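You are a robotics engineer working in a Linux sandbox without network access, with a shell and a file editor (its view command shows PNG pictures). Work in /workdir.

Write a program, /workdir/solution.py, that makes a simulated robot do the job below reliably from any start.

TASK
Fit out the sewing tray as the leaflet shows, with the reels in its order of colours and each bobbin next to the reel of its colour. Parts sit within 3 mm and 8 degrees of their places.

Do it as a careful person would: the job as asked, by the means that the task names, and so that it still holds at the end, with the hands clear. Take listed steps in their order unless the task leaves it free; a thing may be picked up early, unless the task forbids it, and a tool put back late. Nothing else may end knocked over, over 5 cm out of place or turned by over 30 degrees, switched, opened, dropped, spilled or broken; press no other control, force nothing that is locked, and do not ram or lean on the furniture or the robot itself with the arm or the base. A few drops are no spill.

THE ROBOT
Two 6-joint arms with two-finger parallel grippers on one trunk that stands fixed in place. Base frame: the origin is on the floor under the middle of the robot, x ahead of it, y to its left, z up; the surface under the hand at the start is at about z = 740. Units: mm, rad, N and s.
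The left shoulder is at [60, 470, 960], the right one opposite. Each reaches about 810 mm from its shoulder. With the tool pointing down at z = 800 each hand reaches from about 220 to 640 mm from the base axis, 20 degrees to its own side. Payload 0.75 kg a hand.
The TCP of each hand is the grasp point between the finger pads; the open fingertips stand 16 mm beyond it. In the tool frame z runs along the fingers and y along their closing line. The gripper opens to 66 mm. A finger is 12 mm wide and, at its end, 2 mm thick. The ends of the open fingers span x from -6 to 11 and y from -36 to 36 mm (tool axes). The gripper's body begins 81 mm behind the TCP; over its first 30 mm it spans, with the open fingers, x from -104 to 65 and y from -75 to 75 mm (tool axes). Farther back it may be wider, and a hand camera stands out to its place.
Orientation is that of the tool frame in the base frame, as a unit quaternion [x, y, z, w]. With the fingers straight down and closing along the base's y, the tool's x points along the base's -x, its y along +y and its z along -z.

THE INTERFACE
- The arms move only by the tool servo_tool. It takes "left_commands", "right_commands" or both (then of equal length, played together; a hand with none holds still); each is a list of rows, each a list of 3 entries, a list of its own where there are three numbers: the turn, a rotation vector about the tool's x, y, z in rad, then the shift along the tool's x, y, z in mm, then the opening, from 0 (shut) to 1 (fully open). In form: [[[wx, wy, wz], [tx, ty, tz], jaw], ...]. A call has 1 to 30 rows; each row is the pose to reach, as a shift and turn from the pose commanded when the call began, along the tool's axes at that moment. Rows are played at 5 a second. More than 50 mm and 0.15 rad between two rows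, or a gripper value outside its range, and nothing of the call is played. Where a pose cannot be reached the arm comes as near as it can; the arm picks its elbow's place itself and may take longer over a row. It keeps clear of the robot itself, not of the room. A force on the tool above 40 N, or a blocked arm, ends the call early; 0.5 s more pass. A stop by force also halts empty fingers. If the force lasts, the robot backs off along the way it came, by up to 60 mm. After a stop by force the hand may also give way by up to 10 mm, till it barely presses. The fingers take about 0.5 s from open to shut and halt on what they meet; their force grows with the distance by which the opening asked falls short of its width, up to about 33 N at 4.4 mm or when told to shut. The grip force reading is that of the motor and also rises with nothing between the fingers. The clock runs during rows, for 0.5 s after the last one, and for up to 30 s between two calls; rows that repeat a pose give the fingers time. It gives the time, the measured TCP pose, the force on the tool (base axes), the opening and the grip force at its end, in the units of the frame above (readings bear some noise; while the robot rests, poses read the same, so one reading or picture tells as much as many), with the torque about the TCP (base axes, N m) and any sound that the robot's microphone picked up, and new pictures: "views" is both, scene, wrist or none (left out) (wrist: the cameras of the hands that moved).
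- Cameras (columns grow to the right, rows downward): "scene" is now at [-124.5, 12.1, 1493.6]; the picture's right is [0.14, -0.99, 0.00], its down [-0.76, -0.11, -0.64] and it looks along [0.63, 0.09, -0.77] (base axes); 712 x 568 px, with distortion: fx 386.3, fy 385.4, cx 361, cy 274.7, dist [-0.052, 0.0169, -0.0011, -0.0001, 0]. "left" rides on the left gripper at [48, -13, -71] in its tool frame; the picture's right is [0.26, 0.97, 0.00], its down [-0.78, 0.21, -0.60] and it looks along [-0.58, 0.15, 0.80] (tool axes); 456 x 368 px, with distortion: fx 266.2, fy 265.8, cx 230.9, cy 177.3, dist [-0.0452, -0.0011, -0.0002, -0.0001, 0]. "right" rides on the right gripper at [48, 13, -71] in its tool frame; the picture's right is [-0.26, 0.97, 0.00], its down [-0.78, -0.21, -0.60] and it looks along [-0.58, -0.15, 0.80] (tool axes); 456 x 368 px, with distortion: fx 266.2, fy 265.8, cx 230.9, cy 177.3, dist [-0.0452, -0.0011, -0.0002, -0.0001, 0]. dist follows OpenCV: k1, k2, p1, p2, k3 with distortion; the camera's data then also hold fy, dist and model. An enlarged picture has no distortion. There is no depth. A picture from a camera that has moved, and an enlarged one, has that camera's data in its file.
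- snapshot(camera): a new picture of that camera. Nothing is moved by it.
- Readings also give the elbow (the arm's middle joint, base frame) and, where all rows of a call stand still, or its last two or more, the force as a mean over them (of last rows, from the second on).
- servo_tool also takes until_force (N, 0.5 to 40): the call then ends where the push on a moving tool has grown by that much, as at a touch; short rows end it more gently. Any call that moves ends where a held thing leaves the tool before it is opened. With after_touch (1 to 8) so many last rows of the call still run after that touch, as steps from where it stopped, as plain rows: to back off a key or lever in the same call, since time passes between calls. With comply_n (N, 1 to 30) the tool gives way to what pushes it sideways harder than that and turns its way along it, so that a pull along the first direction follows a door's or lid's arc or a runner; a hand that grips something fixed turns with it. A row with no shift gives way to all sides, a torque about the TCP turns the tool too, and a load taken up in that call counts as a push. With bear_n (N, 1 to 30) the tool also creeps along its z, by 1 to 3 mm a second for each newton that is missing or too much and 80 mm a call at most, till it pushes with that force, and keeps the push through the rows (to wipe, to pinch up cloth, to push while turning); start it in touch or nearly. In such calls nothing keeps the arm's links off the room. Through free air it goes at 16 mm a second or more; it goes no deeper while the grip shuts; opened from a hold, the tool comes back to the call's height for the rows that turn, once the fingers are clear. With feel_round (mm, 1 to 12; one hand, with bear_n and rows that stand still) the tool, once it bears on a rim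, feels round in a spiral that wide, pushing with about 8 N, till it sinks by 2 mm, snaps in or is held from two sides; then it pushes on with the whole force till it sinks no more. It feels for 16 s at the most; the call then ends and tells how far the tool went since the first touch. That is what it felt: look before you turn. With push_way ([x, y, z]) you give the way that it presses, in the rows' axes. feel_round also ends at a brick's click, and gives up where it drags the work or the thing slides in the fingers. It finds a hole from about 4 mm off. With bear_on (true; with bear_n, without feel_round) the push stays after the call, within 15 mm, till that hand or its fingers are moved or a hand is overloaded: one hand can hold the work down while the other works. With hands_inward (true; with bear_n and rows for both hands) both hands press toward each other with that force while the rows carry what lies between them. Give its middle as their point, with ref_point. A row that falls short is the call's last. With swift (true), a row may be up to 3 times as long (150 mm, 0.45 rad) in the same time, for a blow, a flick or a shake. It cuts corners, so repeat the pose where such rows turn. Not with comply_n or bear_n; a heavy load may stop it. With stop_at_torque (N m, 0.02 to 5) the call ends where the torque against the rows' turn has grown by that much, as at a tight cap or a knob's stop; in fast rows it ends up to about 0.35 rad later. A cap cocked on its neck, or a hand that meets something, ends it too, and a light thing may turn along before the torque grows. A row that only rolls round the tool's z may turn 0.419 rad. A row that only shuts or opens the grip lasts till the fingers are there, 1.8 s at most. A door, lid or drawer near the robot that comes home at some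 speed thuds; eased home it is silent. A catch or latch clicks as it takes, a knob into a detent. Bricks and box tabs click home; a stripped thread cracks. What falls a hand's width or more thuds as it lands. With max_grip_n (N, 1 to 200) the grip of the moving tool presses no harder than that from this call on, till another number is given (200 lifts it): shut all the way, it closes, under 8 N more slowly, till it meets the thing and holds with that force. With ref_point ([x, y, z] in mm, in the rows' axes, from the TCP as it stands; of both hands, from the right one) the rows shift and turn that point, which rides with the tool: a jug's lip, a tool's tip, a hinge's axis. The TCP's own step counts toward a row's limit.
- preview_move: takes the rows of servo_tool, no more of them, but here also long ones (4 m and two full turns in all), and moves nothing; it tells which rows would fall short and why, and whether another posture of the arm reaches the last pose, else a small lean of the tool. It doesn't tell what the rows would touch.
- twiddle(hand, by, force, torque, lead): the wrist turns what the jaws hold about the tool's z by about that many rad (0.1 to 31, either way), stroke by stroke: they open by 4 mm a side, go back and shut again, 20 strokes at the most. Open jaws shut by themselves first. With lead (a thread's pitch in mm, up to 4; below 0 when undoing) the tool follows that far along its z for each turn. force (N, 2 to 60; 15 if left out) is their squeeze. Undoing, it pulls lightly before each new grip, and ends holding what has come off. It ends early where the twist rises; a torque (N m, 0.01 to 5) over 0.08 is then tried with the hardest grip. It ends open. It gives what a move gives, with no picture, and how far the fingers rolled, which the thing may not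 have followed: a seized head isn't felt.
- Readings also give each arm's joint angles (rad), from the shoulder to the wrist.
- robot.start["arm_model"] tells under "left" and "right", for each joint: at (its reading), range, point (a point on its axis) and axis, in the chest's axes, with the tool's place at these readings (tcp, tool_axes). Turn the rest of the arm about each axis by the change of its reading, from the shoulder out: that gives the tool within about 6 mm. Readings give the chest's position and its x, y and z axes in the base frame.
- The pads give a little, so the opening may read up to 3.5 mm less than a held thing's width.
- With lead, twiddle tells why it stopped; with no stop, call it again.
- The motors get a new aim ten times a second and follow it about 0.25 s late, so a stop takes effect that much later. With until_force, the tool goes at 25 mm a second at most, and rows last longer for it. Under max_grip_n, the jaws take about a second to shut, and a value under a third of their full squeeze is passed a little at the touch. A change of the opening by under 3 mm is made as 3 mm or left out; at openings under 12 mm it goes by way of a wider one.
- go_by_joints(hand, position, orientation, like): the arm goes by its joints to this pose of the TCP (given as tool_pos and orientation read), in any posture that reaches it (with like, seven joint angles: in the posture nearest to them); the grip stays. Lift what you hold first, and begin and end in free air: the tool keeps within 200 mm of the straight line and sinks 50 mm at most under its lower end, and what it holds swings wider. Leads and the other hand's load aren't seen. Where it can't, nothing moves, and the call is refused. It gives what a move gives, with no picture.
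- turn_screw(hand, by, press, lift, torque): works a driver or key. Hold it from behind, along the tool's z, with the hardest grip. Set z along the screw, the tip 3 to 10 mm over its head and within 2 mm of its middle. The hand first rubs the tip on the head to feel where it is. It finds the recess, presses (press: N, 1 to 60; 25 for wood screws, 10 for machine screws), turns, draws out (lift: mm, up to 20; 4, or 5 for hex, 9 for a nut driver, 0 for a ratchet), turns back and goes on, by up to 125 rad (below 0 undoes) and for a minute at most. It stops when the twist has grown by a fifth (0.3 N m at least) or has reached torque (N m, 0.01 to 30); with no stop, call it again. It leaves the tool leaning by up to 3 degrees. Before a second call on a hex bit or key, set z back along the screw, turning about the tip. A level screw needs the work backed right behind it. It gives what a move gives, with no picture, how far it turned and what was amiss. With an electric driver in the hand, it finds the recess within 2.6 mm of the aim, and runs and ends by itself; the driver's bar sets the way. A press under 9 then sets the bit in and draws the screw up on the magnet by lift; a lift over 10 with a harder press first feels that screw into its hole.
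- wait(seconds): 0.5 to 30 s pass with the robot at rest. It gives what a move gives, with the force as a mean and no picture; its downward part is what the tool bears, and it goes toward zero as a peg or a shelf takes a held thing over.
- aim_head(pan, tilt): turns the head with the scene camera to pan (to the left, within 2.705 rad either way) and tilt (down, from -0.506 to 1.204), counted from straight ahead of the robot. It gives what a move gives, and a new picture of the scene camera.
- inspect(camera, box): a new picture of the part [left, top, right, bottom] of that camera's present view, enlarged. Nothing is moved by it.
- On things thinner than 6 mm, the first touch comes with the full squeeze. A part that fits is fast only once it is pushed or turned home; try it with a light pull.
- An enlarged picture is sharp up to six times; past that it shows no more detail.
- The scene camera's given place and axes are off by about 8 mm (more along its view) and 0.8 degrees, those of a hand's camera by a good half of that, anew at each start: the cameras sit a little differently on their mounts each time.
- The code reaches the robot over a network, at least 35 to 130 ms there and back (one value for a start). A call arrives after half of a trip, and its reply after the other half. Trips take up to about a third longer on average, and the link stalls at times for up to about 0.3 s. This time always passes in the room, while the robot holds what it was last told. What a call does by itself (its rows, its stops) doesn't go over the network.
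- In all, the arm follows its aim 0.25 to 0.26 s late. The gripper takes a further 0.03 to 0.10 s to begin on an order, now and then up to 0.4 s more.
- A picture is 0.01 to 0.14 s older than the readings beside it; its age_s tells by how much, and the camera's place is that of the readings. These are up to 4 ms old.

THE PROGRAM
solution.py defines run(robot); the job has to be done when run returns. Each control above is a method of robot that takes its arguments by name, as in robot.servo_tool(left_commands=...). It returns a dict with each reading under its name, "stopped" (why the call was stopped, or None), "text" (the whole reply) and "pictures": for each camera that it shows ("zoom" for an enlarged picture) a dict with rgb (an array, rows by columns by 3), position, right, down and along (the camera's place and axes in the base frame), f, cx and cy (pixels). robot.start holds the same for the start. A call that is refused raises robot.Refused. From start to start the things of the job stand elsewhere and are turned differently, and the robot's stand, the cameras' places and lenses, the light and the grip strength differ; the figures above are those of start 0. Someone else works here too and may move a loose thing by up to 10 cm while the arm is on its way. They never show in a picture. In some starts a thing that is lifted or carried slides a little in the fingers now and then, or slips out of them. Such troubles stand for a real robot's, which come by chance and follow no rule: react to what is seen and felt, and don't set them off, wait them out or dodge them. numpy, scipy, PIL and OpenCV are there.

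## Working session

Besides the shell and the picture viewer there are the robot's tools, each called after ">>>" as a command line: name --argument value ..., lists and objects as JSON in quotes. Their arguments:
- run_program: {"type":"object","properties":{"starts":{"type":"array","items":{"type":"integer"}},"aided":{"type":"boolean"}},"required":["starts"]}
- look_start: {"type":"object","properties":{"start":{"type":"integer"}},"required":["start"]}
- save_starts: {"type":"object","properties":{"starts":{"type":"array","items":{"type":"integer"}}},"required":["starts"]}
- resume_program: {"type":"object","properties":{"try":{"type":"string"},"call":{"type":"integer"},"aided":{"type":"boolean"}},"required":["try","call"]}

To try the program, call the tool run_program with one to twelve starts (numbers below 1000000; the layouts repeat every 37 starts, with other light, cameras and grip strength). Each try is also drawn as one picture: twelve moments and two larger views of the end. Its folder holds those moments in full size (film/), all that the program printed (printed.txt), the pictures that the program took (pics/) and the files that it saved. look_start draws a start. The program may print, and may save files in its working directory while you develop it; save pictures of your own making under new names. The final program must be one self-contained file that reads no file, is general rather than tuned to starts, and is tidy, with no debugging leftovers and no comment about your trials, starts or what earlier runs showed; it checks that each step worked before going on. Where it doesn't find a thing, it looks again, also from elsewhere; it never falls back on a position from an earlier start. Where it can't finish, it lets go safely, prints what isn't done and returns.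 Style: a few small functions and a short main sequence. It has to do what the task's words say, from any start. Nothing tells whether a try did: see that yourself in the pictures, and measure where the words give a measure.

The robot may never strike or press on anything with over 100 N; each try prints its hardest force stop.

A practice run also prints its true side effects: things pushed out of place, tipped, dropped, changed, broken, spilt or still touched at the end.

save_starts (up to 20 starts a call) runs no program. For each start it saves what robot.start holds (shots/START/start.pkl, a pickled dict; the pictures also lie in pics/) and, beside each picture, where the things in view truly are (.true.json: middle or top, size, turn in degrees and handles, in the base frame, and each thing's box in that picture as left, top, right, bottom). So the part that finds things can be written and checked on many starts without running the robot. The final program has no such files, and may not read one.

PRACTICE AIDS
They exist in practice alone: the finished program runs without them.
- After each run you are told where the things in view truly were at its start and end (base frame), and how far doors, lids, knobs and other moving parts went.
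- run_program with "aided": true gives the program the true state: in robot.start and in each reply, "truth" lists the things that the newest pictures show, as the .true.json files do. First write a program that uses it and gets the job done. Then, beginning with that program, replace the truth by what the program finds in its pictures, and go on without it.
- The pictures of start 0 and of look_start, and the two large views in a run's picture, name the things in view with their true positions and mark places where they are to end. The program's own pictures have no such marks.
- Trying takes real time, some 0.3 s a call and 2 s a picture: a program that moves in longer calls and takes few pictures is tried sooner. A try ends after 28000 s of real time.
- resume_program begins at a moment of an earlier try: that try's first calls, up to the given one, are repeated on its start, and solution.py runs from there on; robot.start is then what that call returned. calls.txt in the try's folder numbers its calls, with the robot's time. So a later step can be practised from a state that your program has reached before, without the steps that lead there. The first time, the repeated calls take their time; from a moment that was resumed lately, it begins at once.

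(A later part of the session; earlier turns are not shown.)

View /workdir/v/a.png

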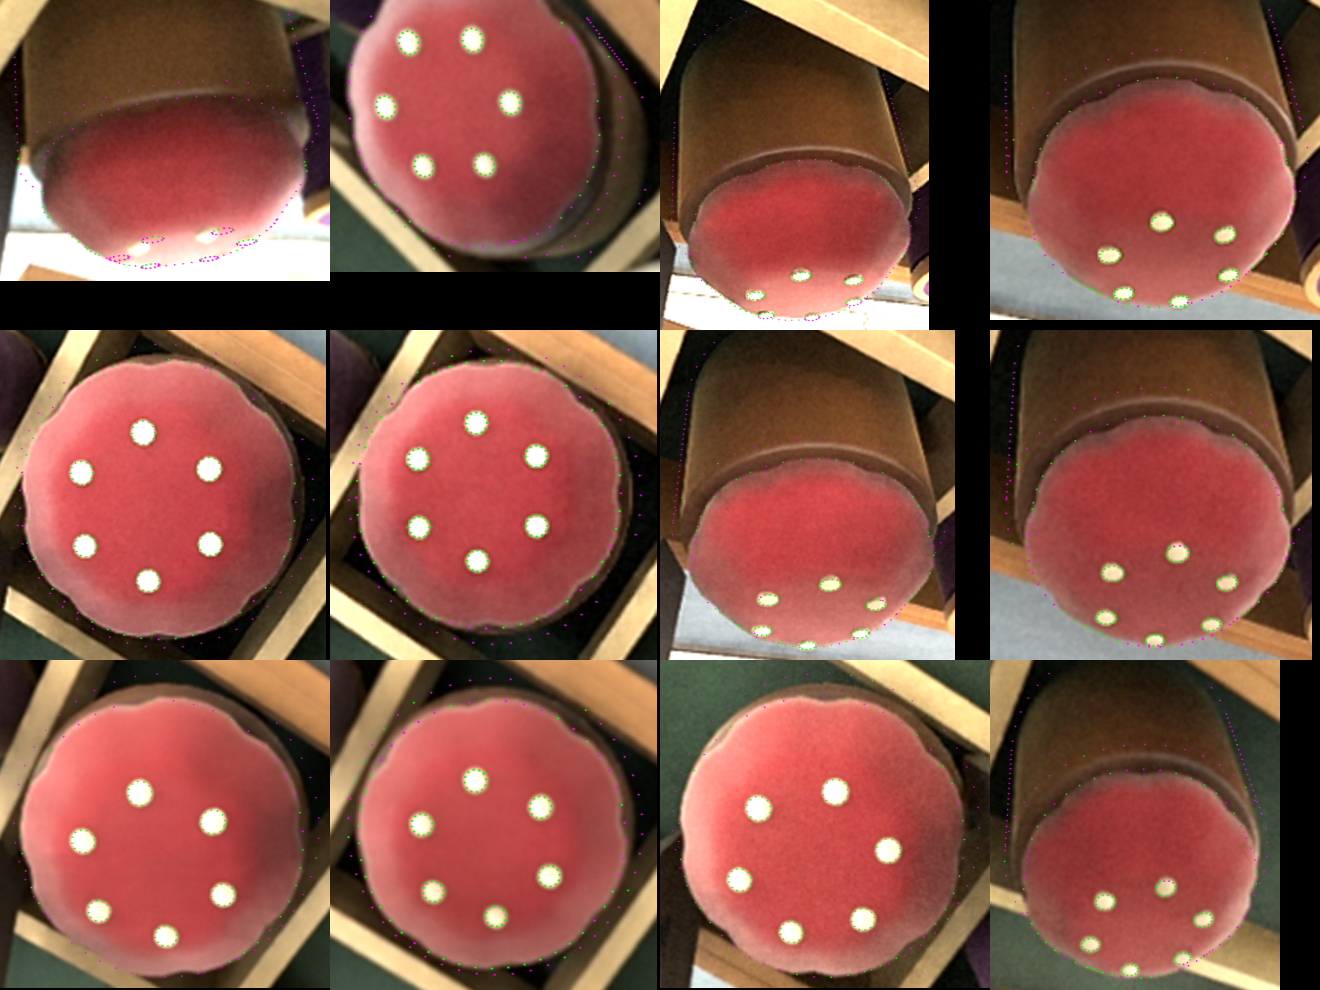

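```bash
cd /workdir && wc -l src/*.py && cat src/00*.py src/10_geometry.py src/20_solids.py src/25_parts.py
```

```text
   72 src/10_geometry.py
  162 src/20_solids.py
  134 src/25_parts.py
  288 src/30_vision.py
   63 src/40_kinematics.py
  165 src/50_finding.py
  133 src/55_table.py
   77 src/60_arm.py
  179 src/65_hand.py
  159 src/70_planning.py
  219 src/80_handling.py
   33 src/90_main.py
 1684 total
"""Fits out the sewing tray as its leaflet shows.

The head camera finds the parts, a planner chooses hand and grip for each, and the hand's camera
guides every grip and every insertion by fitting solid models to the edges in its pictures.
Units: mm, rad, N. A pose is a 4 x 4 matrix; a twist is a shift followed by a rotation vector.
"""
import copy
import itertools
from dataclasses import dataclass

import cv2
import numpy as np
from scipy.spatial import ConvexHull
from scipy.spatial.transform import Rotation

TABLE = 740.0
UP = np.array([0.0, 0.0, 1.0])
norm = np.linalg.norm


class Trouble(Exception):
    """A step did not work out."""


# ---------------------------------------------------------------- poses

def pose(shift=(0, 0, 0), turn=(0, 0, 0)):
    T = np.eye(4)
    T[:3, :3] = cv2.Rodrigues(np.array(turn, float))[0]
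    T[:3, 3] = shift
    return T


def upright(x, y, z=TABLE, yaw=0.0):
    return pose((x, y, z), (0, 0, yaw))


def inverse(T):
    out = np.eye(4)
    out[:3, :3] = T[:3, :3].T
    out[:3, 3] = -T[:3, :3].T @ T[:3, 3]
    return out


def apply(T, points):
    return np.asarray(points, float) @ T[:3, :3].T + T[:3, 3]


def twist(T):
    return np.concatenate([T[:3, 3], Rotation.from_matrix(T[:3, :3]).as_rotvec()])


def stepped(T, step):
    return T @ pose(step[:3], step[3:])


def raised(T, height):
    return pose((0, 0, height)) @ T


def yaw_of(T):
    return np.arctan2(T[1, 0], T[0, 0])


def wrap(angle):
    return (angle + np.pi) % (2 * np.pi) - np.pi


def unit(v):
    return v / (norm(v, axis=-1, keepdims=True) + 1e-12)


# ---------------------------------------------------------------- solids

class Hull:
    """A convex solid with flat faces."""

    def __init__(self, corners, colour):
        self.corners, self.colour = np.array(corners, float), colour
        planes = np.unique(ConvexHull(self.corners).equations.round(6), axis=0)
        self.normals, self.offsets = planes[:, :3], planes[:, 3]
        self.low, self.high = self.corners.min(0), self.corners.max(0)
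        on = np.abs(self.corners @ self.normals.T + self.offsets) < 1e-3
        pairs = itertools.combinations(range(len(on)), 2)
        self.lines = [self.corners[[i, j]] for i, j in pairs if (on[i] & on[j]).sum() >= 2]

    def hit(self, eye, rays):
        """Distance along each ray (inf for a miss), the normal there and a number for the face."""
        slope = rays @ self.normals.T
        slope[slope == 0] = 1e-12
        t = -(self.normals @ eye + self.offsets) / slope
        entries = np.where(slope < 0, t, -np.inf)
        face = entries.argmax(1)
        entry = entries.max(1)
        inside = (entry < np.where(slope > 0, t, np.inf).min(1)) & (entry > 0)
        return np.where(inside, entry, np.inf), self.normals[face], face

    def edges(self, eye, spacing):
        return [line_points(a, b, spacing) for a, b in self.lines]

    def distance(self, points):
        outside = np.maximum(np.maximum(self.low - points, points - self.high), 0)
        planes = (points @ self.normals.T + self.offsets).max(1)
        return np.where(planes > 0, np.maximum(planes, norm(outside, axis=1)), planes)


class Round:
    """An upright cylinder or cone."""

    def __init__(self, radius, z0, z1, colour, at=(0, 0), top_radius=None):
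        self.at, self.z0, self.z1, self.colour = np.array(at, float), z0, z1, colour
        self.r0, self.r1 = radius, radius if top_radius is None else top_radius
        self.taper = (self.r1 - self.r0) / (z1 - z0)
        widest = max(self.r0, self.r1)
        self.low, self.high = np.r_[self.at - widest, z0], np.r_[self.at + widest, z1]

    def hit(self, eye, rays):
        o, d, dz = eye[:2] - self.at, rays[:, :2], rays[:, 2] + 1e-12
        r = self.r0 + self.taper * (eye[2] - self.z0)
        a = (d * d).sum(1) - (self.taper * dz) ** 2 + 1e-12
        b = d @ o - r * self.taper * dz
        root = b * b - a * (o @ o - r * r)
        t = (-b - np.sqrt(np.maximum(root, 0))) / a
        z = eye[2] + t * dz
        t = np.where((root > 0) & (z > self.z0) & (z < self.z1) & (t > 0), t, np.inf)
        out = unit(o + np.minimum(t, 1e6)[:, None] * d)
        normals = unit(np.c_[out, np.full(len(t), -self.taper)])
        level, radius, sign = (self.z1, self.r1, 1) if eye[2] > self.z1 else (self.z0, self.r0, -1)
        t_end = (level - eye[2]) / dz
        end = (t_end > 0) & (t_end < t) & (norm(o + t_end[:, None] * d, axis=1) < radius)
        normals[end] = sign * UP
        return np.where(end, t_end, t), normals, end.astype(int)

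    def edges(self, eye, spacing):
        found = []
        for z, r in ((self.z0, self.r0), (self.z1, self.r1)):
            a = np.linspace(0, 2 * np.pi, int(np.clip(2 * np.pi * r / spacing, 12, 48)), endpoint=False)
            ring = np.c_[np.cos(a), np.sin(a), 0 * a]
            found.append((np.r_[self.at, z] + r * ring, np.cross(UP, ring)))
        o = eye[:2] - self.at
        cosine = (self.r0 + self.taper * (eye[2] - self.z0)) / (norm(o) + 1e-9)
        if abs(cosine) < 1 and self.z1 - self.z0 > 1:
            for a in np.arctan2(o[1], o[0]) + np.arccos(cosine) * np.array([-1, 1]):
                out = np.array([np.cos(a), np.sin(a)])
                found.append(line_points(np.r_[self.at + self.r0 * out, self.z0],
                                         np.r_[self.at + self.r1 * out, self.z1], spacing))
        return found

    def distance(self, points):
        z = points[:, 2]
        side = norm(points[:, :2] - self.at, axis=1) - self.r0 - self.taper * (z.clip(self.z0, self.z1) - self.z0)
        end = np.maximum(self.z0 - z, z - self.z1)
        return np.hypot(np.maximum(side, 0), np.maximum(end, 0)) + np.minimum(np.maximum(side, end), 0)


class Soft(Round):
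    """A slice of a smooth dome, with no change of shade to the next."""

    def hit(self, eye, rays):
        t, normals, face = super().hit(eye, rays)
        return t, 0 * normals + 0.6 * UP, face


def box(xs, ys, zs, colour):
    return Hull(list(itertools.product(xs, ys, zs)), colour)


def disc(radius, z, colour, at=(0, 0), layer=1):
    """A round mark or the mouth of a hole on a top face."""
    return Round(radius, z - 0.01, z + 0.01 * layer, colour, at)


def line_points(a, b, spacing):
    count = max(1, int(norm(b - a) / spacing + 0.5))
    share = (np.arange(count) + 0.5) / count
    return a + share[:, None] * (b - a), np.tile(unit(b - a), (count, 1))


def rays_near(low, high, eye, rays):
    """Which rays pass through a bounding box."""
    t0, t1 = (low - eye) / (rays + 1e-12), (high - eye) / (rays + 1e-12)
    leave = np.maximum(t0, t1).min(1)
    return np.flatnonzero((np.minimum(t0, t1).max(1) <= leave + 1e-6) & (leave > 0))


class Body:
    """Solids that move together. A body that rides on a carrier moves with that."""

    lost = False

    def __init__(self, name, solids, at=None):
        self.name, self.solids, self.carrier, self.local = name, solids, None, at
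        self.low = np.min([s.low for s in solids], 0)
        self.high = np.max([s.high for s in solids], 0)
        self.middle, self.reach = (self.low + self.high) / 2, norm(self.high - self.low) / 2

    @property
    def pose(self):
        return self.carrier.pose @ self.local if self.carrier else self.local

    @pose.setter
    def pose(self, at):
        self.local = inverse(self.carrier.pose) @ at if self.carrier else at

    def ride(self, carrier):
        at, self.carrier = self.pose, carrier
        self.pose = at

    def rides_on(self, other):
        return self.carrier is other or isinstance(self.carrier, Body) and self.carrier.rides_on(other)

    def centre(self):
        return apply(self.pose, self.middle)

    def corners(self):
        return apply(self.pose, list(itertools.product(*zip(self.low, self.high))))

    def outline(self):
        """Points along all edges, in the body's frame."""
        return np.concatenate([points for solid in self.solids for points, _ in solid.edges(1e4 * UP, 9)])


def clearance(points, bodies, far=20):
    """How far each point is from the table and the bodies, exact up to the given distance."""
    flat = points.reshape(-1, 3)
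    gaps = np.minimum(flat[:, 2] - TABLE, far)
    for body in bodies:
        corners = body.corners()
        near = np.flatnonzero(flat[:, 2] < corners[:, 2].max() + far)
        near = near[((flat[near] > corners.min(0) - far) & (flat[near] < corners.max(0) + far)).all(1)]
        local = apply(inverse(body.pose), flat[near])
        for solid in body.solids if len(near) else ():
            gaps[near] = np.minimum(gaps[near], solid.distance(local))
    return gaps.reshape(points.shape[:-1])
# ---------------------------------------------------------------- the things of the job

COLOURS = {name: np.array(rgb, float) for name, rgb in dict(
    table=(110, 130, 140), tray=(150, 114, 72), felt=(62, 79, 69), wood=(180, 160, 116), ply=(197, 188, 145),
    walnut=(80, 60, 46), steel=(135, 140, 128), brass=(122, 108, 52), hole=(40, 32, 22), paper=(245, 253, 245),
    red=(152, 52, 51), blue=(52, 80, 142), yellow=(190, 165, 49), green=(62, 120, 62), purple=(96, 67, 120),
    pink=(200, 128, 155), white=(200, 207, 195), teal=(68, 114, 145), plush=(150, 80, 83),
    tape=(180, 183, 140), finger=(35, 35, 35)).items()}
THREADS = ('red', 'blue', 'yellow', 'green', 'purple')
COLOURS.update({'dark ' + thread: 0.35 * COLOURS[thread] for thread in THREADS})
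FLOOR, RIM, PITCH, ROW, SLOTS = 7.0, 31.0, 34.0, 30.0, (27.5, 87.5)
BLOCK_HOLE, BLOCK_PEG = (11.0, 11.0), (-12.0, -12.0)
ROUND = 24


def between_slots(half, slots):
    """The stretches from -half to half that are left by slots of 6 mm."""
    return np.reshape([-half, *(s + d for s in slots for d in (-3, 3)), half], (-1, 2))


def tray_solids():
    """x runs toward the square cells, y toward the row of pegs."""
    solids = [box((-154, 154), (-66.5, 66.5), (0, FLOOR - 0.02), 'tray'),
              box((-145, 145), (-57.5, 57.5), (FLOOR - 0.02, FLOOR), 'felt')]
    for k in (-1, 1):
        walls = ((-154, 154), (57.5 * k, 66.5 * k)), ((145 * k, 154 * k), (-57.5, 57.5))
        slots = [((x - 3, x + 3), (57.48 * k, 61.5 * k)) for x in SLOTS] + [((144.98 * k, 149 * k), (-3, 3))]
        solids += [box(xs, ys, (FLOOR, RIM - 0.04), 'tray') for xs, ys in walls]
        solids += [box(xs, ys, (FLOOR, RIM - 0.02), 'walnut') for xs, ys in slots]
    return (solids + [Round(2.65, FLOOR, 42, 'wood', (PITCH * i - 128, ROW)) for i in range(5)]
            + [Round(3, FLOOR, 18.4, 'wood', (x, -ROW)) for x in (-111, -9)])


def divider_solids(half, notches, whole, notched):
    return ([box((-half, half), (-2.5, 2.5), whole, 'ply')]
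            + [box(xs, (-2.5, 2.5), notched, 'ply') for xs in between_slots(half, notches)])


def rack_solids():
    return ([box((-45, 45), (-52, 52), (0, 5), 'walnut')]
            + [box((-45, 45), ys, (5, 12.1), 'walnut') for ys in between_slots(52, (-40, 0, 40))])


def leaflet_solids():
    """The board stands in the y-z plane, with its print toward -x; of that, the tray as seen from above."""
    return [box((0, 3), (-210, 210), (0, 300), 'paper'), box((-0.02, 0), (-197, -58), (14, 74), 'tray'),
            box((-0.04, 0), (-193, -62), (18, 70), 'felt')]


class Part(Body):
    """A thing with a seat on a base.

    width is what the fingers span, level how high their tips are, and offsets where along x they may hold.
    entry is the height over its seat at which it first meets something, play its freedom there.
    sides is the number of turns about z that leave it alike.
    """

    def __init__(self, name, solids, base, seat, width, level, entry, play=0.5, sides=ROUND, offsets=(0,)):
        super().__init__(name, solids)
        self.base, self.seat, self.width, self.level = base, seat, width, level
        self.entry, self.play, self.sides, self.offsets = entry, play, sides, offsets

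    def twins(self, at):
        """The poses that look the same as this one."""
        return at @ np.array([pose(turn=(0, 0, 2 * np.pi * i / self.sides)) for i in range(self.sides)])

    def headings(self):
        """Turns about the vertical that are close enough together to find the part by."""
        return yaws(*{ROUND: (1,), 2: (12,)}.get(self.sides, (4, np.pi / 2) if self.reach < 60 else (36, 2 * np.pi)))

    def lose(self):
        """Takes the part out of the scene till it is found again."""
        self.carrier, self.local, self.lost = None, upright(0, 0, 0), True

    def goal(self):
        return self.base.pose @ self.seat

    def due(self):
        """Whether the part is still to be seated, and can be."""
        return not (self.lost or self.seated()) and (not isinstance(self.base, Part) or self.base.seated())

    def seated(self):
        misses = norm(apply(self.pose, np.eye(4, 3) * 12) - [apply(at, np.eye(4, 3) * 12) for at in self.twins(self.goal())], axis=2)
        return self.carrier is self.base and misses[:, 3].min() < 2.1 and misses.max(1).min() < 3.8


def make_dividers(tray):
    long = Part('long divider', divider_solids(148.5, SLOTS, (0, 11.5), (11.5, 24)), tray, upright(0, 0, FLOOR),
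                width=5, level=11, entry=24, sides=1, offsets=(0, -25, -50, 50, -75, 70))
    return [long] + [Part('short divider', divider_solids(61, [0], (12.5, 24), (0, 12.5)), tray,
                          upright(x, 0, FLOOR, np.pi / 2), width=5, level=12, entry=24, sides=2,
                          offsets=(-19, 19, -32, 32)) for x in SLOTS]


def make_reel(thread, tray, place):
    solids = [Round(13.4, 0, 3.2, 'wood'), Round(12.76, 3.2, 38.8, thread), Round(13.4, 38.8, 42, 'wood'),
              disc(10.9, 42, thread), disc(4.8, 42, 'wood', layer=2), disc(3, 42, 'hole', layer=3)]
    return Part(thread + ' reel', solids, tray, upright(PITCH * place - 128, ROW, FLOOR), width=26.8, level=28, entry=35)


def make_rail(tray):
    solids = [box((-81, 81), (-13, 13), (0, 33), 'wood')] + [Round(2.3, 33, 43, 'steel', (PITCH * i, 0)) for i in range(-2, 3)]
    return Part('rail', solids, tray, upright(-60, -ROW, FLOOR), width=26, level=20, entry=11.4, sides=2,
                offsets=(0, -17, 17, -34, 34, -51, 51))


def make_bobbin(thread, tray, place):
    return Part(thread + ' bobbin', [Round(10.1, 0, 12, thread), disc(3, 12, 'dark ' + thread)], tray,
                upright(PITCH * place - 128, -ROW, FLOOR + 33), width=20.2, level=3, entry=10)


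def make_tubs(tray):
    """The three round things that stand loose in cells."""
    ribbon = [Round(23, 0, 2, 'white'), Round(21.4, 2, 40.5, 'pink'), Round(23, 40.5, 42.5, 'white'),
              disc(15.9, 42.5, 'pink'), disc(5, 42.5, 'white', layer=2)]
    canister = [Round(22.7, 0, 3.8, 'steel'), Round(22.7, 3.8, 35.8, 'teal'), Round(22.7, 35.8, 48.5, 'steel'),
                disc(19, 48.5, 'teal')]
    pincushion = [Round(22.7, 0, 35, 'walnut'), Soft(20.5, 35, 41, 'plush'),
                  Soft(20.5, 41, 48.5, 'plush', top_radius=13.5), Soft(13.5, 48.5, 51.5, 'plush', top_radius=4)]
    return [Part('pincushion', pincushion, tray, upright(57.5, ROW, FLOOR), width=45.4, level=27, entry=24, play=4),
            Part('canister', canister, tray, upright(117.5, ROW, FLOOR), width=45.4, level=33, entry=24, play=4),
            Part('ribbon', ribbon, tray, upright(57.5, -ROW, FLOOR), width=43.5, level=29, entry=24, play=4)]


def make_stand(tray):
    """The block and the two things that it holds."""
    solids = [box((-26.3, 26.3), (-26.3, 26.3), (0, 35.6), 'walnut'), disc(8.6, 35.6, 'hole', BLOCK_HOLE),
              Round(5.4, 35.6, 47.7, 'wood', BLOCK_PEG)]
    block = Part('block', solids, tray, upright(117.5, -ROW, FLOOR), width=52.6, level=26.5, entry=24, play=1.2, sides=1)
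    thimble = [Round(9.5, 0, 1.7, 'brass'), Round(8.6, 1.7, 19, 'brass', top_radius=7.1),
               Round(7.1, 19, 21, 'brass', top_radius=6)]
    case = [Round(7.9, 0, 46, 'wood'), Round(7.9, 46, 51, 'teal'), Round(7.9, 51, 58.6, 'wood')]
    return [block, Part('thimble', thimble, block, upright(*BLOCK_PEG, 35.6), width=16.4, level=6, entry=12),
            Part('needle case', case, block, upright(*BLOCK_HOLE, 15.6), width=15.8, level=44, entry=20)]cat: 'src/00*.py': No such file or directory
```

```bash
cd /workdir && cat src/30_vision.py src/40_kinematics.py
```

```text
# ---------------------------------------------------------------- fitting models to pictures

class View:
    """A picture without distortion, and the pose of the camera that took it."""

    def __init__(self, picture, at=None):
        self.pose = camera_pose(picture) if at is None else at
        self.show(picture)

    def show(self, picture):
        self.f, self.middle = float(picture['f']), np.array([picture['cx'], picture['cy']]) - 0.5
        self.rgb = np.asarray(picture['rgb'], np.float32)
        self.size = np.array(self.rgb.shape[1::-1])
        if picture.get('dist') is not None:
            self.rgb = self.undistorted(picture)
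        self.gain, self.kept = np.ones(3), {}

    def undistorted(self, picture):
        (cx, cy), f = self.middle, self.f
        lens = np.array([[f, 0, cx], [0, picture.get('fy', f), cy], [0, 0, 1]])
        ideal = np.array([[f, 0, cx], [0, f, cy], [0, 0, 1]])
        maps = cv2.initUndistortRectifyMap(lens, np.array(picture['dist'], float), None, ideal,
                                           tuple(map(int, self.size)), cv2.CV_32FC1)
        return cv2.remap(self.rgb, *maps, cv2.INTER_CUBIC, borderMode=cv2.BORDER_REPLICATE)

    def project(self, points):
        p = apply(inverse(self.pose), points)
        return self.middle + self.f * p[..., :2] / np.maximum(p[..., 2:], 1)

    def rays(self, pixels):
        flat = (np.asarray(pixels, float) - self.middle) / self.f
        return unit(np.concatenate([flat, np.ones_like(flat[..., :1])], -1)) @ self.pose[:3, :3].T

    def on_level(self, pixels, z):
        rays = self.rays(pixels)
        return self.pose[:3, 3] + rays * (z - self.pose[2, 3]) / rays[..., 2:]

    def shows(self, pixels, margin=3):
        return np.all((pixels > margin) & (pixels < self.size - 1 - margin), axis=-1)

    def softened(self, blur):
        """The blurred picture and its tones."""
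        key = blur, *self.gain
        if key not in self.kept:
            soft = cv2.GaussianBlur(self.rgb, (0, 0), blur)
            self.kept[key] = soft, tones(soft / self.gain.astype(np.float32))

    def expects(self, colours):
        """The tones that these colours have in the picture."""
        return tones(np.minimum(colours, 255 / self.gain))


def tones(rgb):
    """Colour relative to the table's, with little weight on brightness."""
    level = np.log((np.maximum(rgb, 0) + 14) / (COLOURS['table'] + 14).astype(np.float32))
    return (level - 0.2 * (level[..., :1] + level[..., 1:2] + level[..., 2:])).astype(np.float32)


def camera_pose(picture):
    axes = np.array([picture['right'], picture['down'], picture['along']], float).T
    return pose(picture['position'], Rotation.from_matrix(axes).as_rotvec())


def sample(image, pixels):
    """The image's values at an n x m array of pixels."""
    return cv2.remap(image, pixels.astype(np.float32), None, cv2.INTER_LINEAR, borderMode=cv2.BORDER_CONSTANT)


def cast(view, pixels, bodies):
    """What the model shows at these pixels: depth, colour, and which body (-1 for the table)."""
    eye, rays = view.pose[:3, 3], view.rays(pixels)
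    depth = np.where(rays[:, 2] < -0.01, (TABLE - 0.3 - eye[2]) / np.minimum(rays[:, 2], -0.01), 1e5)
    colour, rise = np.tile(COLOURS['table'], (len(rays), 1)), np.ones(len(rays))
    which = np.full(len(rays), -1)
    for i, body in enumerate(bodies):
        local_eye, local = apply(inverse(body.pose), eye), rays @ body.pose[:3, :3]
        near = rays_near(body.low, body.high, local_eye, local)
        for solid in body.solids if len(near) else ():
            some = near[rays_near(solid.low, solid.high, local_eye, local[near])]
            if len(some):
                t, normals, _ = solid.hit(local_eye, local[some])
                first = t < depth[some]
                some = some[first]
                depth[some], which[some], colour[some] = t[first], i, COLOURS[solid.colour]
                rise[some] = normals[first] @ body.pose[2, :3]
    return depth, colour * (0.6 + 0.4 * rise.clip(-0.3, 1))[:, None], which


@dataclass
class Edges:
    """Points on the visible edges of some bodies, each in the frame of its body."""
    owner: np.ndarray
    points: np.ndarray
    tangents: np.ndarray
    change: np.ndarray = None
    tone: np.ndarray = None
    weight: np.ndarray = None

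    def only(self, keep):
        return Edges(*(None if a is None else a[keep] for a in vars(self).values()))

    def placed(self, view, bodies):
        """The points in the base frame, their pixels, and the edges' normals in the picture."""
        poses = np.array([body.pose for body in bodies])[self.owner]
        world = np.einsum('nij,nj->ni', poses[:, :3, :3], self.points) + poses[:, :3, 3]
        pixels = view.project(world)
        along = unit(view.project(world + 0.1 * np.einsum('nij,nj->ni', poses[:, :3, :3], self.tangents)) - pixels)
        return world, pixels, along[:, ::-1] * (1, -1)


def visible_edges(view, bodies, scene, spacing=7.0):
    """The edges of the bodies that the scene leaves in sight, with the change of colour across them."""
    eye, parts = view.pose[:3, 3], []
    for i, body in enumerate(bodies):
        step = spacing * max(norm(body.centre() - eye), 60) / view.f
        local_eye = apply(inverse(body.pose), eye)
        parts += [(np.full(len(p), i), p, t) for s in body.solids for p, t in s.edges(local_eye, step)]
    edges = Edges(*map(np.concatenate, zip(*parts)))
    world, pixels, _ = edges.placed(view, bodies)
    edges = edges.only(view.shows(pixels) & ((world - eye) @ view.pose[:3, 2] > 20))
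    world, pixels, _ = edges.placed(view, bodies)
    edges = edges.only(cast(view, pixels, scene)[0] > norm(world - eye, axis=1) - 0.8)
    world, pixels, normals = edges.placed(view, bodies)
    sides = pixels + np.array([-2.4, -0.4, 0.4, 2.4])[:, None, None] * normals
    depth, colour, which = cast(view, sides.reshape(-1, 2), scene)
    depth, tone, which = depth.reshape(4, -1), view.expects(colour).reshape(4, -1, 3), which.reshape(4, -1)
    edges.change, edges.tone = tone[2] - tone[1], (tone[2] + tone[1]) / 2
    strength = norm(edges.change, axis=1)
    clutter = norm(tone[0] - tone[1], axis=1) + norm(tone[3] - tone[2], axis=1)
    edges.weight = (strength / (0.12 + strength + 2 * clutter)) ** 2
    own = np.array([scene.index(body) for body in bodies])[edges.owner]
    foreign = ((which != own) & (depth < norm(world - eye, axis=1) - 6)).any(0)
    return edges.only((strength > 0.1) & ~foreign & (which[1:3] == own).any(0))


def dot(a, b):
    return np.einsum('...i,...i->...', a, b)


def likeness(view, edges, pixels, normals, blur):
    """How well the colours on both sides of n x m pixels agree with those of each edge, from 0 to 1."""
    before, after = (sample(view.softened(blur)[1], pixels + k * (0.8 + blur) * normals[:, None]) for k in (-1, 1))
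    change, expected, tone = after - before, edges.change[:, None], edges.tone[:, None]
    along, off = np.maximum(dot(change, expected), 0), (before + after) / 2 - tone
    size, slack = dot(expected, expected), 0.15 + 0.3 * dot(tone, tone)
    return along ** 2 / (size * dot(change, change) + 1e-9) * np.tanh(4 * along / size) / (1 + (dot(off, off) / slack) ** 2)


def best_shift(view, edges, bodies, radius):
    """The shift of the whole model in the picture that fits best, and its score."""
    step = max(1.0, radius / 14)
    line = np.arange(-radius, radius + 0.1, step)
    shifts = np.stack(np.meshgrid(line, line), -1).reshape(-1, 2)
    edges = edges.only(slice(None, None, max(1, len(edges.owner) // 200)))
    _, pixels, normals = edges.placed(view, bodies)
    found = likeness(view, edges, pixels[:, None] + shifts, normals, round(0.8 * step))
    scores = edges.weight @ found / edges.weight.sum()
    scores *= 1 - 0.1 * (norm(shifts, axis=1) / radius) ** 2
    return shifts[scores.argmax()], scores.max()


def search(view, bodies, scene, radius, nudges=(np.zeros(6),), mover=None, slide=False):
    """Tries nudges of the camera (or of a mover) with every shift in the picture, and takes the best."""
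    edges, mover = visible_edges(view, bodies, scene), mover or view
    if len(edges.owner) < 8:
        return 0.0
    first, found = mover.pose, []
    for nudge in nudges:
        mover.pose = stepped(first, nudge)
        found.append((*best_shift(view, edges, bodies, radius), mover.pose))
    shift, score, mover.pose = max(found, key=lambda f: f[1])
    depth = np.median((edges.placed(view, bodies)[0] - view.pose[:3, 3]) @ view.pose[:3, 2])
    if mover is not view:
        mover.pose = pose(view.pose[:3, :2] @ shift * depth / view.f) @ mover.pose
    elif slide:
        view.pose = view.pose @ pose(np.r_[-shift * depth / view.f, 0])
    else:
        view.pose = view.pose @ pose(turn=np.r_[shift[1], -shift[0], 0] / view.f)
    return score


def best_pose(view, body, scene, poses, blur=1.5):
    """The one of many nearby poses at which the body's edges fit the picture best."""
    edges = visible_edges(view, [body], scene)
    if len(edges.owner) < 8:
        return body.pose
    edges = edges.only(slice(None, None, max(1, len(edges.owner) // 80)))
    pixels = view.project(np.einsum('kij,nj->nki', poses[:, :3, :3], edges.points) + poses[:, :3, 3])
    return poses[(edges.weight @ likeness(view, edges, pixels, edges.placed(view, [body])[2], blur)).argmax()]


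def edge_offsets(view, edges, pixels, normals, radius):
    """How far along its normal each edge lies in the picture, and how clearly."""
    line = np.arange(-np.ceil(radius) - 1.5, np.ceil(radius) + 2)
    across = pixels[:, None] + line[:, None] * normals[:, None]
    slope = norm(np.diff(sample(view.softened(0.7)[0], across), axis=1), axis=2)
    before, here, after = slope[:, :-2], slope[:, 1:-1], slope[:, 2:]
    places = line[1:-2] + 0.5
    clear = likeness(view, edges, pixels[:, None] + places[:, None] * normals[:, None], normals, 0.7)
    clear *= (here >= before) & (here > after)
    at = np.arange(len(slope)), (clear * here ** 0.3 * np.exp(-0.6 * (places / radius) ** 2)).argmax(1)
    between = 0.5 * (before[at] - after[at]) / np.minimum(before[at] - 2 * here[at] + after[at], -1e-9)
    return places[at[1]] + between.clip(-1, 1), (3 * clear[at] - 0.3).clip(0, 1)


def edge_jacobian(view, edges, bodies, world, normals):
    """How each edge moves along its normal with the twists of the camera and of the bodies."""
    p = apply(inverse(view.pose), world)
    slope = np.c_[normals, -(normals * p[:, :2]).sum(1) / p[:, 2]] * (view.f / p[:, 2:])
    rows = np.zeros((len(p), len(bodies) + 1, 6))
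    rows[:, 0] = -np.c_[slope, np.cross(p, slope)]
    axes = np.array([body.pose[:3, :3] for body in bodies])[edges.owner]
    local = np.einsum('ni,nij->nj', slope @ view.pose[:3, :3].T, axes)
    rows[np.arange(len(p)), edges.owner + 1] = np.c_[local, np.cross(edges.points, local)]
    return rows.reshape(len(p), -1)


def stiffness(shift, turn):
    """The inverse covariance of a twist from its spreads; a spread of 0 holds it fast."""
    spreads = np.r_[np.broadcast_to(shift, 3), np.broadcast_to(turn, 3)]
    return np.diag(1 / np.maximum(spreads, [1e-3] * 3 + [1e-5] * 3) ** 2)


FAST = stiffness(0, 0)


@dataclass
class Fit:
    """For each body the share of its edges that were found and their number; what is known of the camera."""
    support: np.ndarray
    count: np.ndarray
    camera: np.ndarray
    knowledge: list


def fit(view, bodies, scene, priors, radii=(8, 4, 2.5), means=None, spacing=7.0):
    """Moves the camera and the bodies till their edges lie on the picture's; priors lists the camera first."""
    movers = [view] + bodies
    means = means or [mover.pose.copy() for mover in movers]
    prior = np.zeros((6 * len(movers),) * 2)
    for i, block in enumerate(priors):
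        prior[6 * i:6 * i + 6, 6 * i:6 * i + 6] = block
    for radius in radii:
        edges = visible_edges(view, bodies, scene, spacing)
        if len(edges.owner) < 4:
            return Fit(np.zeros(len(bodies)), np.zeros(len(bodies)), priors[0], priors[1:])
        for scale in (0.5 * radius, 0.3 * radius, 0.22 * radius):
            world, pixels, normals = edges.placed(view, bodies)
            offsets, clear = edge_offsets(view, edges, pixels, normals, radius)
            rows = edge_jacobian(view, edges, bodies, world, normals)
            drift = np.concatenate([twist(inverse(m) @ mover.pose) for m, mover in zip(means, movers)])
            step = np.zeros(len(drift))
            for widening in (2, 1.4, 1, 1):
                weights = edges.weight * clear / (1 + ((offsets - rows @ step) / (scale * widening)) ** 2) ** 2
                weighted = rows.T * weights / (0.5 + scale) ** 2
                knowledge = weighted @ rows + prior
                step = np.linalg.solve(knowledge, weighted @ offsets - prior @ drift)
            for mover, at in zip(movers, [stepped(m.pose, s) for m, s in zip(movers, step.reshape(-1, 6))]):
                mover.pose = at
    agree = edges.weight * clear * (np.abs(offsets - rows @ step) < 1.2)
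    count = np.bincount(edges.owner, edges.weight, len(bodies))
    spread = np.linalg.inv(knowledge)
    blocks = [np.linalg.inv(spread[i:i + 6, i:i + 6]) for i in range(0, len(spread), 6)]
    return Fit(np.bincount(edges.owner, agree, len(bodies)) / (count + 1e-9), count, blocks[0], blocks[1:])


def presence(view, body, scene):
    """From -1 to 1, how much better the picture's colours fit the scene with this body than without it."""
    pixels = view.project(body.corners())
    pixels = np.stack(np.meshgrid(*np.linspace(pixels.min(0), pixels.max(0), 60).T), -1).reshape(-1, 2)
    _, there, which = cast(view, pixels, scene)
    own = (which == scene.index(body)) & view.shows(pixels)
    if own.sum() < 12:
        return 0.0
    seen = sample(view.softened(0.7)[1], pixels[None, own])[0]
    there, gone = view.expects(there[own]), view.expects(cast(view, pixels[own], [b for b in scene if b is not body])[1])
    return (norm(seen - gone, axis=1) - norm(seen - there, axis=1)).sum() / (norm(there - gone, axis=1).sum() + 10)


def match_gain(view, scene):
    """Takes the picture's brightness and colour cast from the model's surfaces."""
    grid = np.stack(np.meshgrid(*(np.linspace(0.05, 0.95, 24) * n for n in view.size)), -1)
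    depth, colour, _ = cast(view, grid.reshape(-1, 2), scene)
    lit = (colour.max(1) > 60) & (depth < np.percentile(depth, 75))
    view.gain = np.median(sample(view.rgb, grid).reshape(-1, 3)[lit] / colour[lit], axis=0).clip(0.2, 3)


# ---------------------------------------------------------------- kinematics

SIDE = dict(left=1, right=-1)
UPPER_ARM, FOREARM, WRIST = np.array([59.5, 300.0]), 300.0, 199.8
JOINT_LOW = np.array([-2.0, -1.2, 0.33, -1.9, 0.25, -3.0])
JOINT_HIGH = np.array([2.0, 1.21, 2.9, 1.9, 2.15, 3.0])


def shoulder(side):
    return np.array([60.0, 470.0 * SIDE[side], 960.0])


def joint_frames(side, q):
    """The frame after each of the six joints, then the tool's. Both arms count their joints like the right one."""
    offsets = [shoulder(side), (0, 0, 0), (UPPER_ARM[0], 0, UPPER_ARM[1]), (0, 0, FOREARM), (0, 0, 0), (0, 0, 0)]
    frames = [np.eye(4)]
    for offset, axis, angle in zip(offsets, (2, 1, 1, 2, 1, 2), q):
        frames.append(frames[-1] @ pose(offset, np.eye(3)[axis] * angle))
    return frames[1:] + [frames[-1] @ pose((0, 0, WRIST))]


def forward(side, q):
    return joint_frames(side, q)[-1]


def jacobian(side, q):
    """The tool's twist, in its own frame, for a turn of each joint."""
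    *frames, tool = joint_frames(side, q)
    axes = np.array([frame[:3, axis] for frame, axis in zip(frames, (2, 1, 1, 2, 1, 2))])
    shifts = np.cross(axes, tool[:3, 3] - np.array([frame[:3, 3] for frame in frames]))
    return np.r_[(shifts @ tool[:3, :3]).T, (axes @ tool[:3, :3]).T]


def joints_for(side, tool):
    """Joint angles for one or many tool poses, elbow up; nan where out of reach."""
    x, y, z = np.moveaxis(tool[..., :3, 3] - WRIST * tool[..., :3, 2] - shoulder(side), -1, 0)
    out, upper = np.hypot(x, y), norm(UPPER_ARM)
    with np.errstate(invalid='ignore'):
        bend = np.arccos((out ** 2 + z ** 2 - upper ** 2 - FOREARM ** 2) / (2 * upper * FOREARM))
    lean = np.arctan2(out, z) - np.arctan2(FOREARM * np.sin(bend), upper + FOREARM * np.cos(bend))
    waist, kink = np.arctan2(y, x), np.arctan2(*UPPER_ARM)
    c, s, cp, sp = np.cos(waist), np.sin(waist), np.cos(lean + bend), np.sin(lean + bend)
    forearm = np.stack([c * cp, s * cp, -sp, -s, c, 0 * c, c * sp, s * sp, cp], -1).reshape(np.shape(c) + (3, 3))
    w = forearm @ tool[..., :3, :3]
    return np.stack([waist, lean - kink, bend + kink, np.arctan2(w[..., 1, 2], w[..., 0, 2]),
                     np.arccos(w[..., 2, 2].clip(-1, 1)), np.arctan2(w[..., 2, 1], -w[..., 2, 0])], -1)


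def joint_room(q):
    """How far the joints stay from their limits; below 0 for a posture that cannot be taken."""
    return np.nan_to_num(np.minimum(q - JOINT_LOW, JOINT_HIGH - q).min(-1), nan=-1)


def read_pose(reply, side):
    return pose(reply[side + '_tool_pos'], Rotation.from_quat(reply[side + '_orientation']).as_rotvec())


def read_joints(reply, side):
    """The joint readings, made finer by the reading of the tool's pose."""
    q = np.delete(reply[side + '_joint angles'], 2) * np.where([1, 0, 0, 1, 0, 1], -SIDE[side], 1)
    rows, weights = jacobian(side, q), stiffness(0.06, 6e-4)
    miss = twist(inverse(forward(side, q)) @ read_pose(reply, side))
    return q + np.linalg.solve(rows.T @ weights @ rows + np.eye(6) / 3e-4 ** 2, rows.T @ weights @ miss)
```

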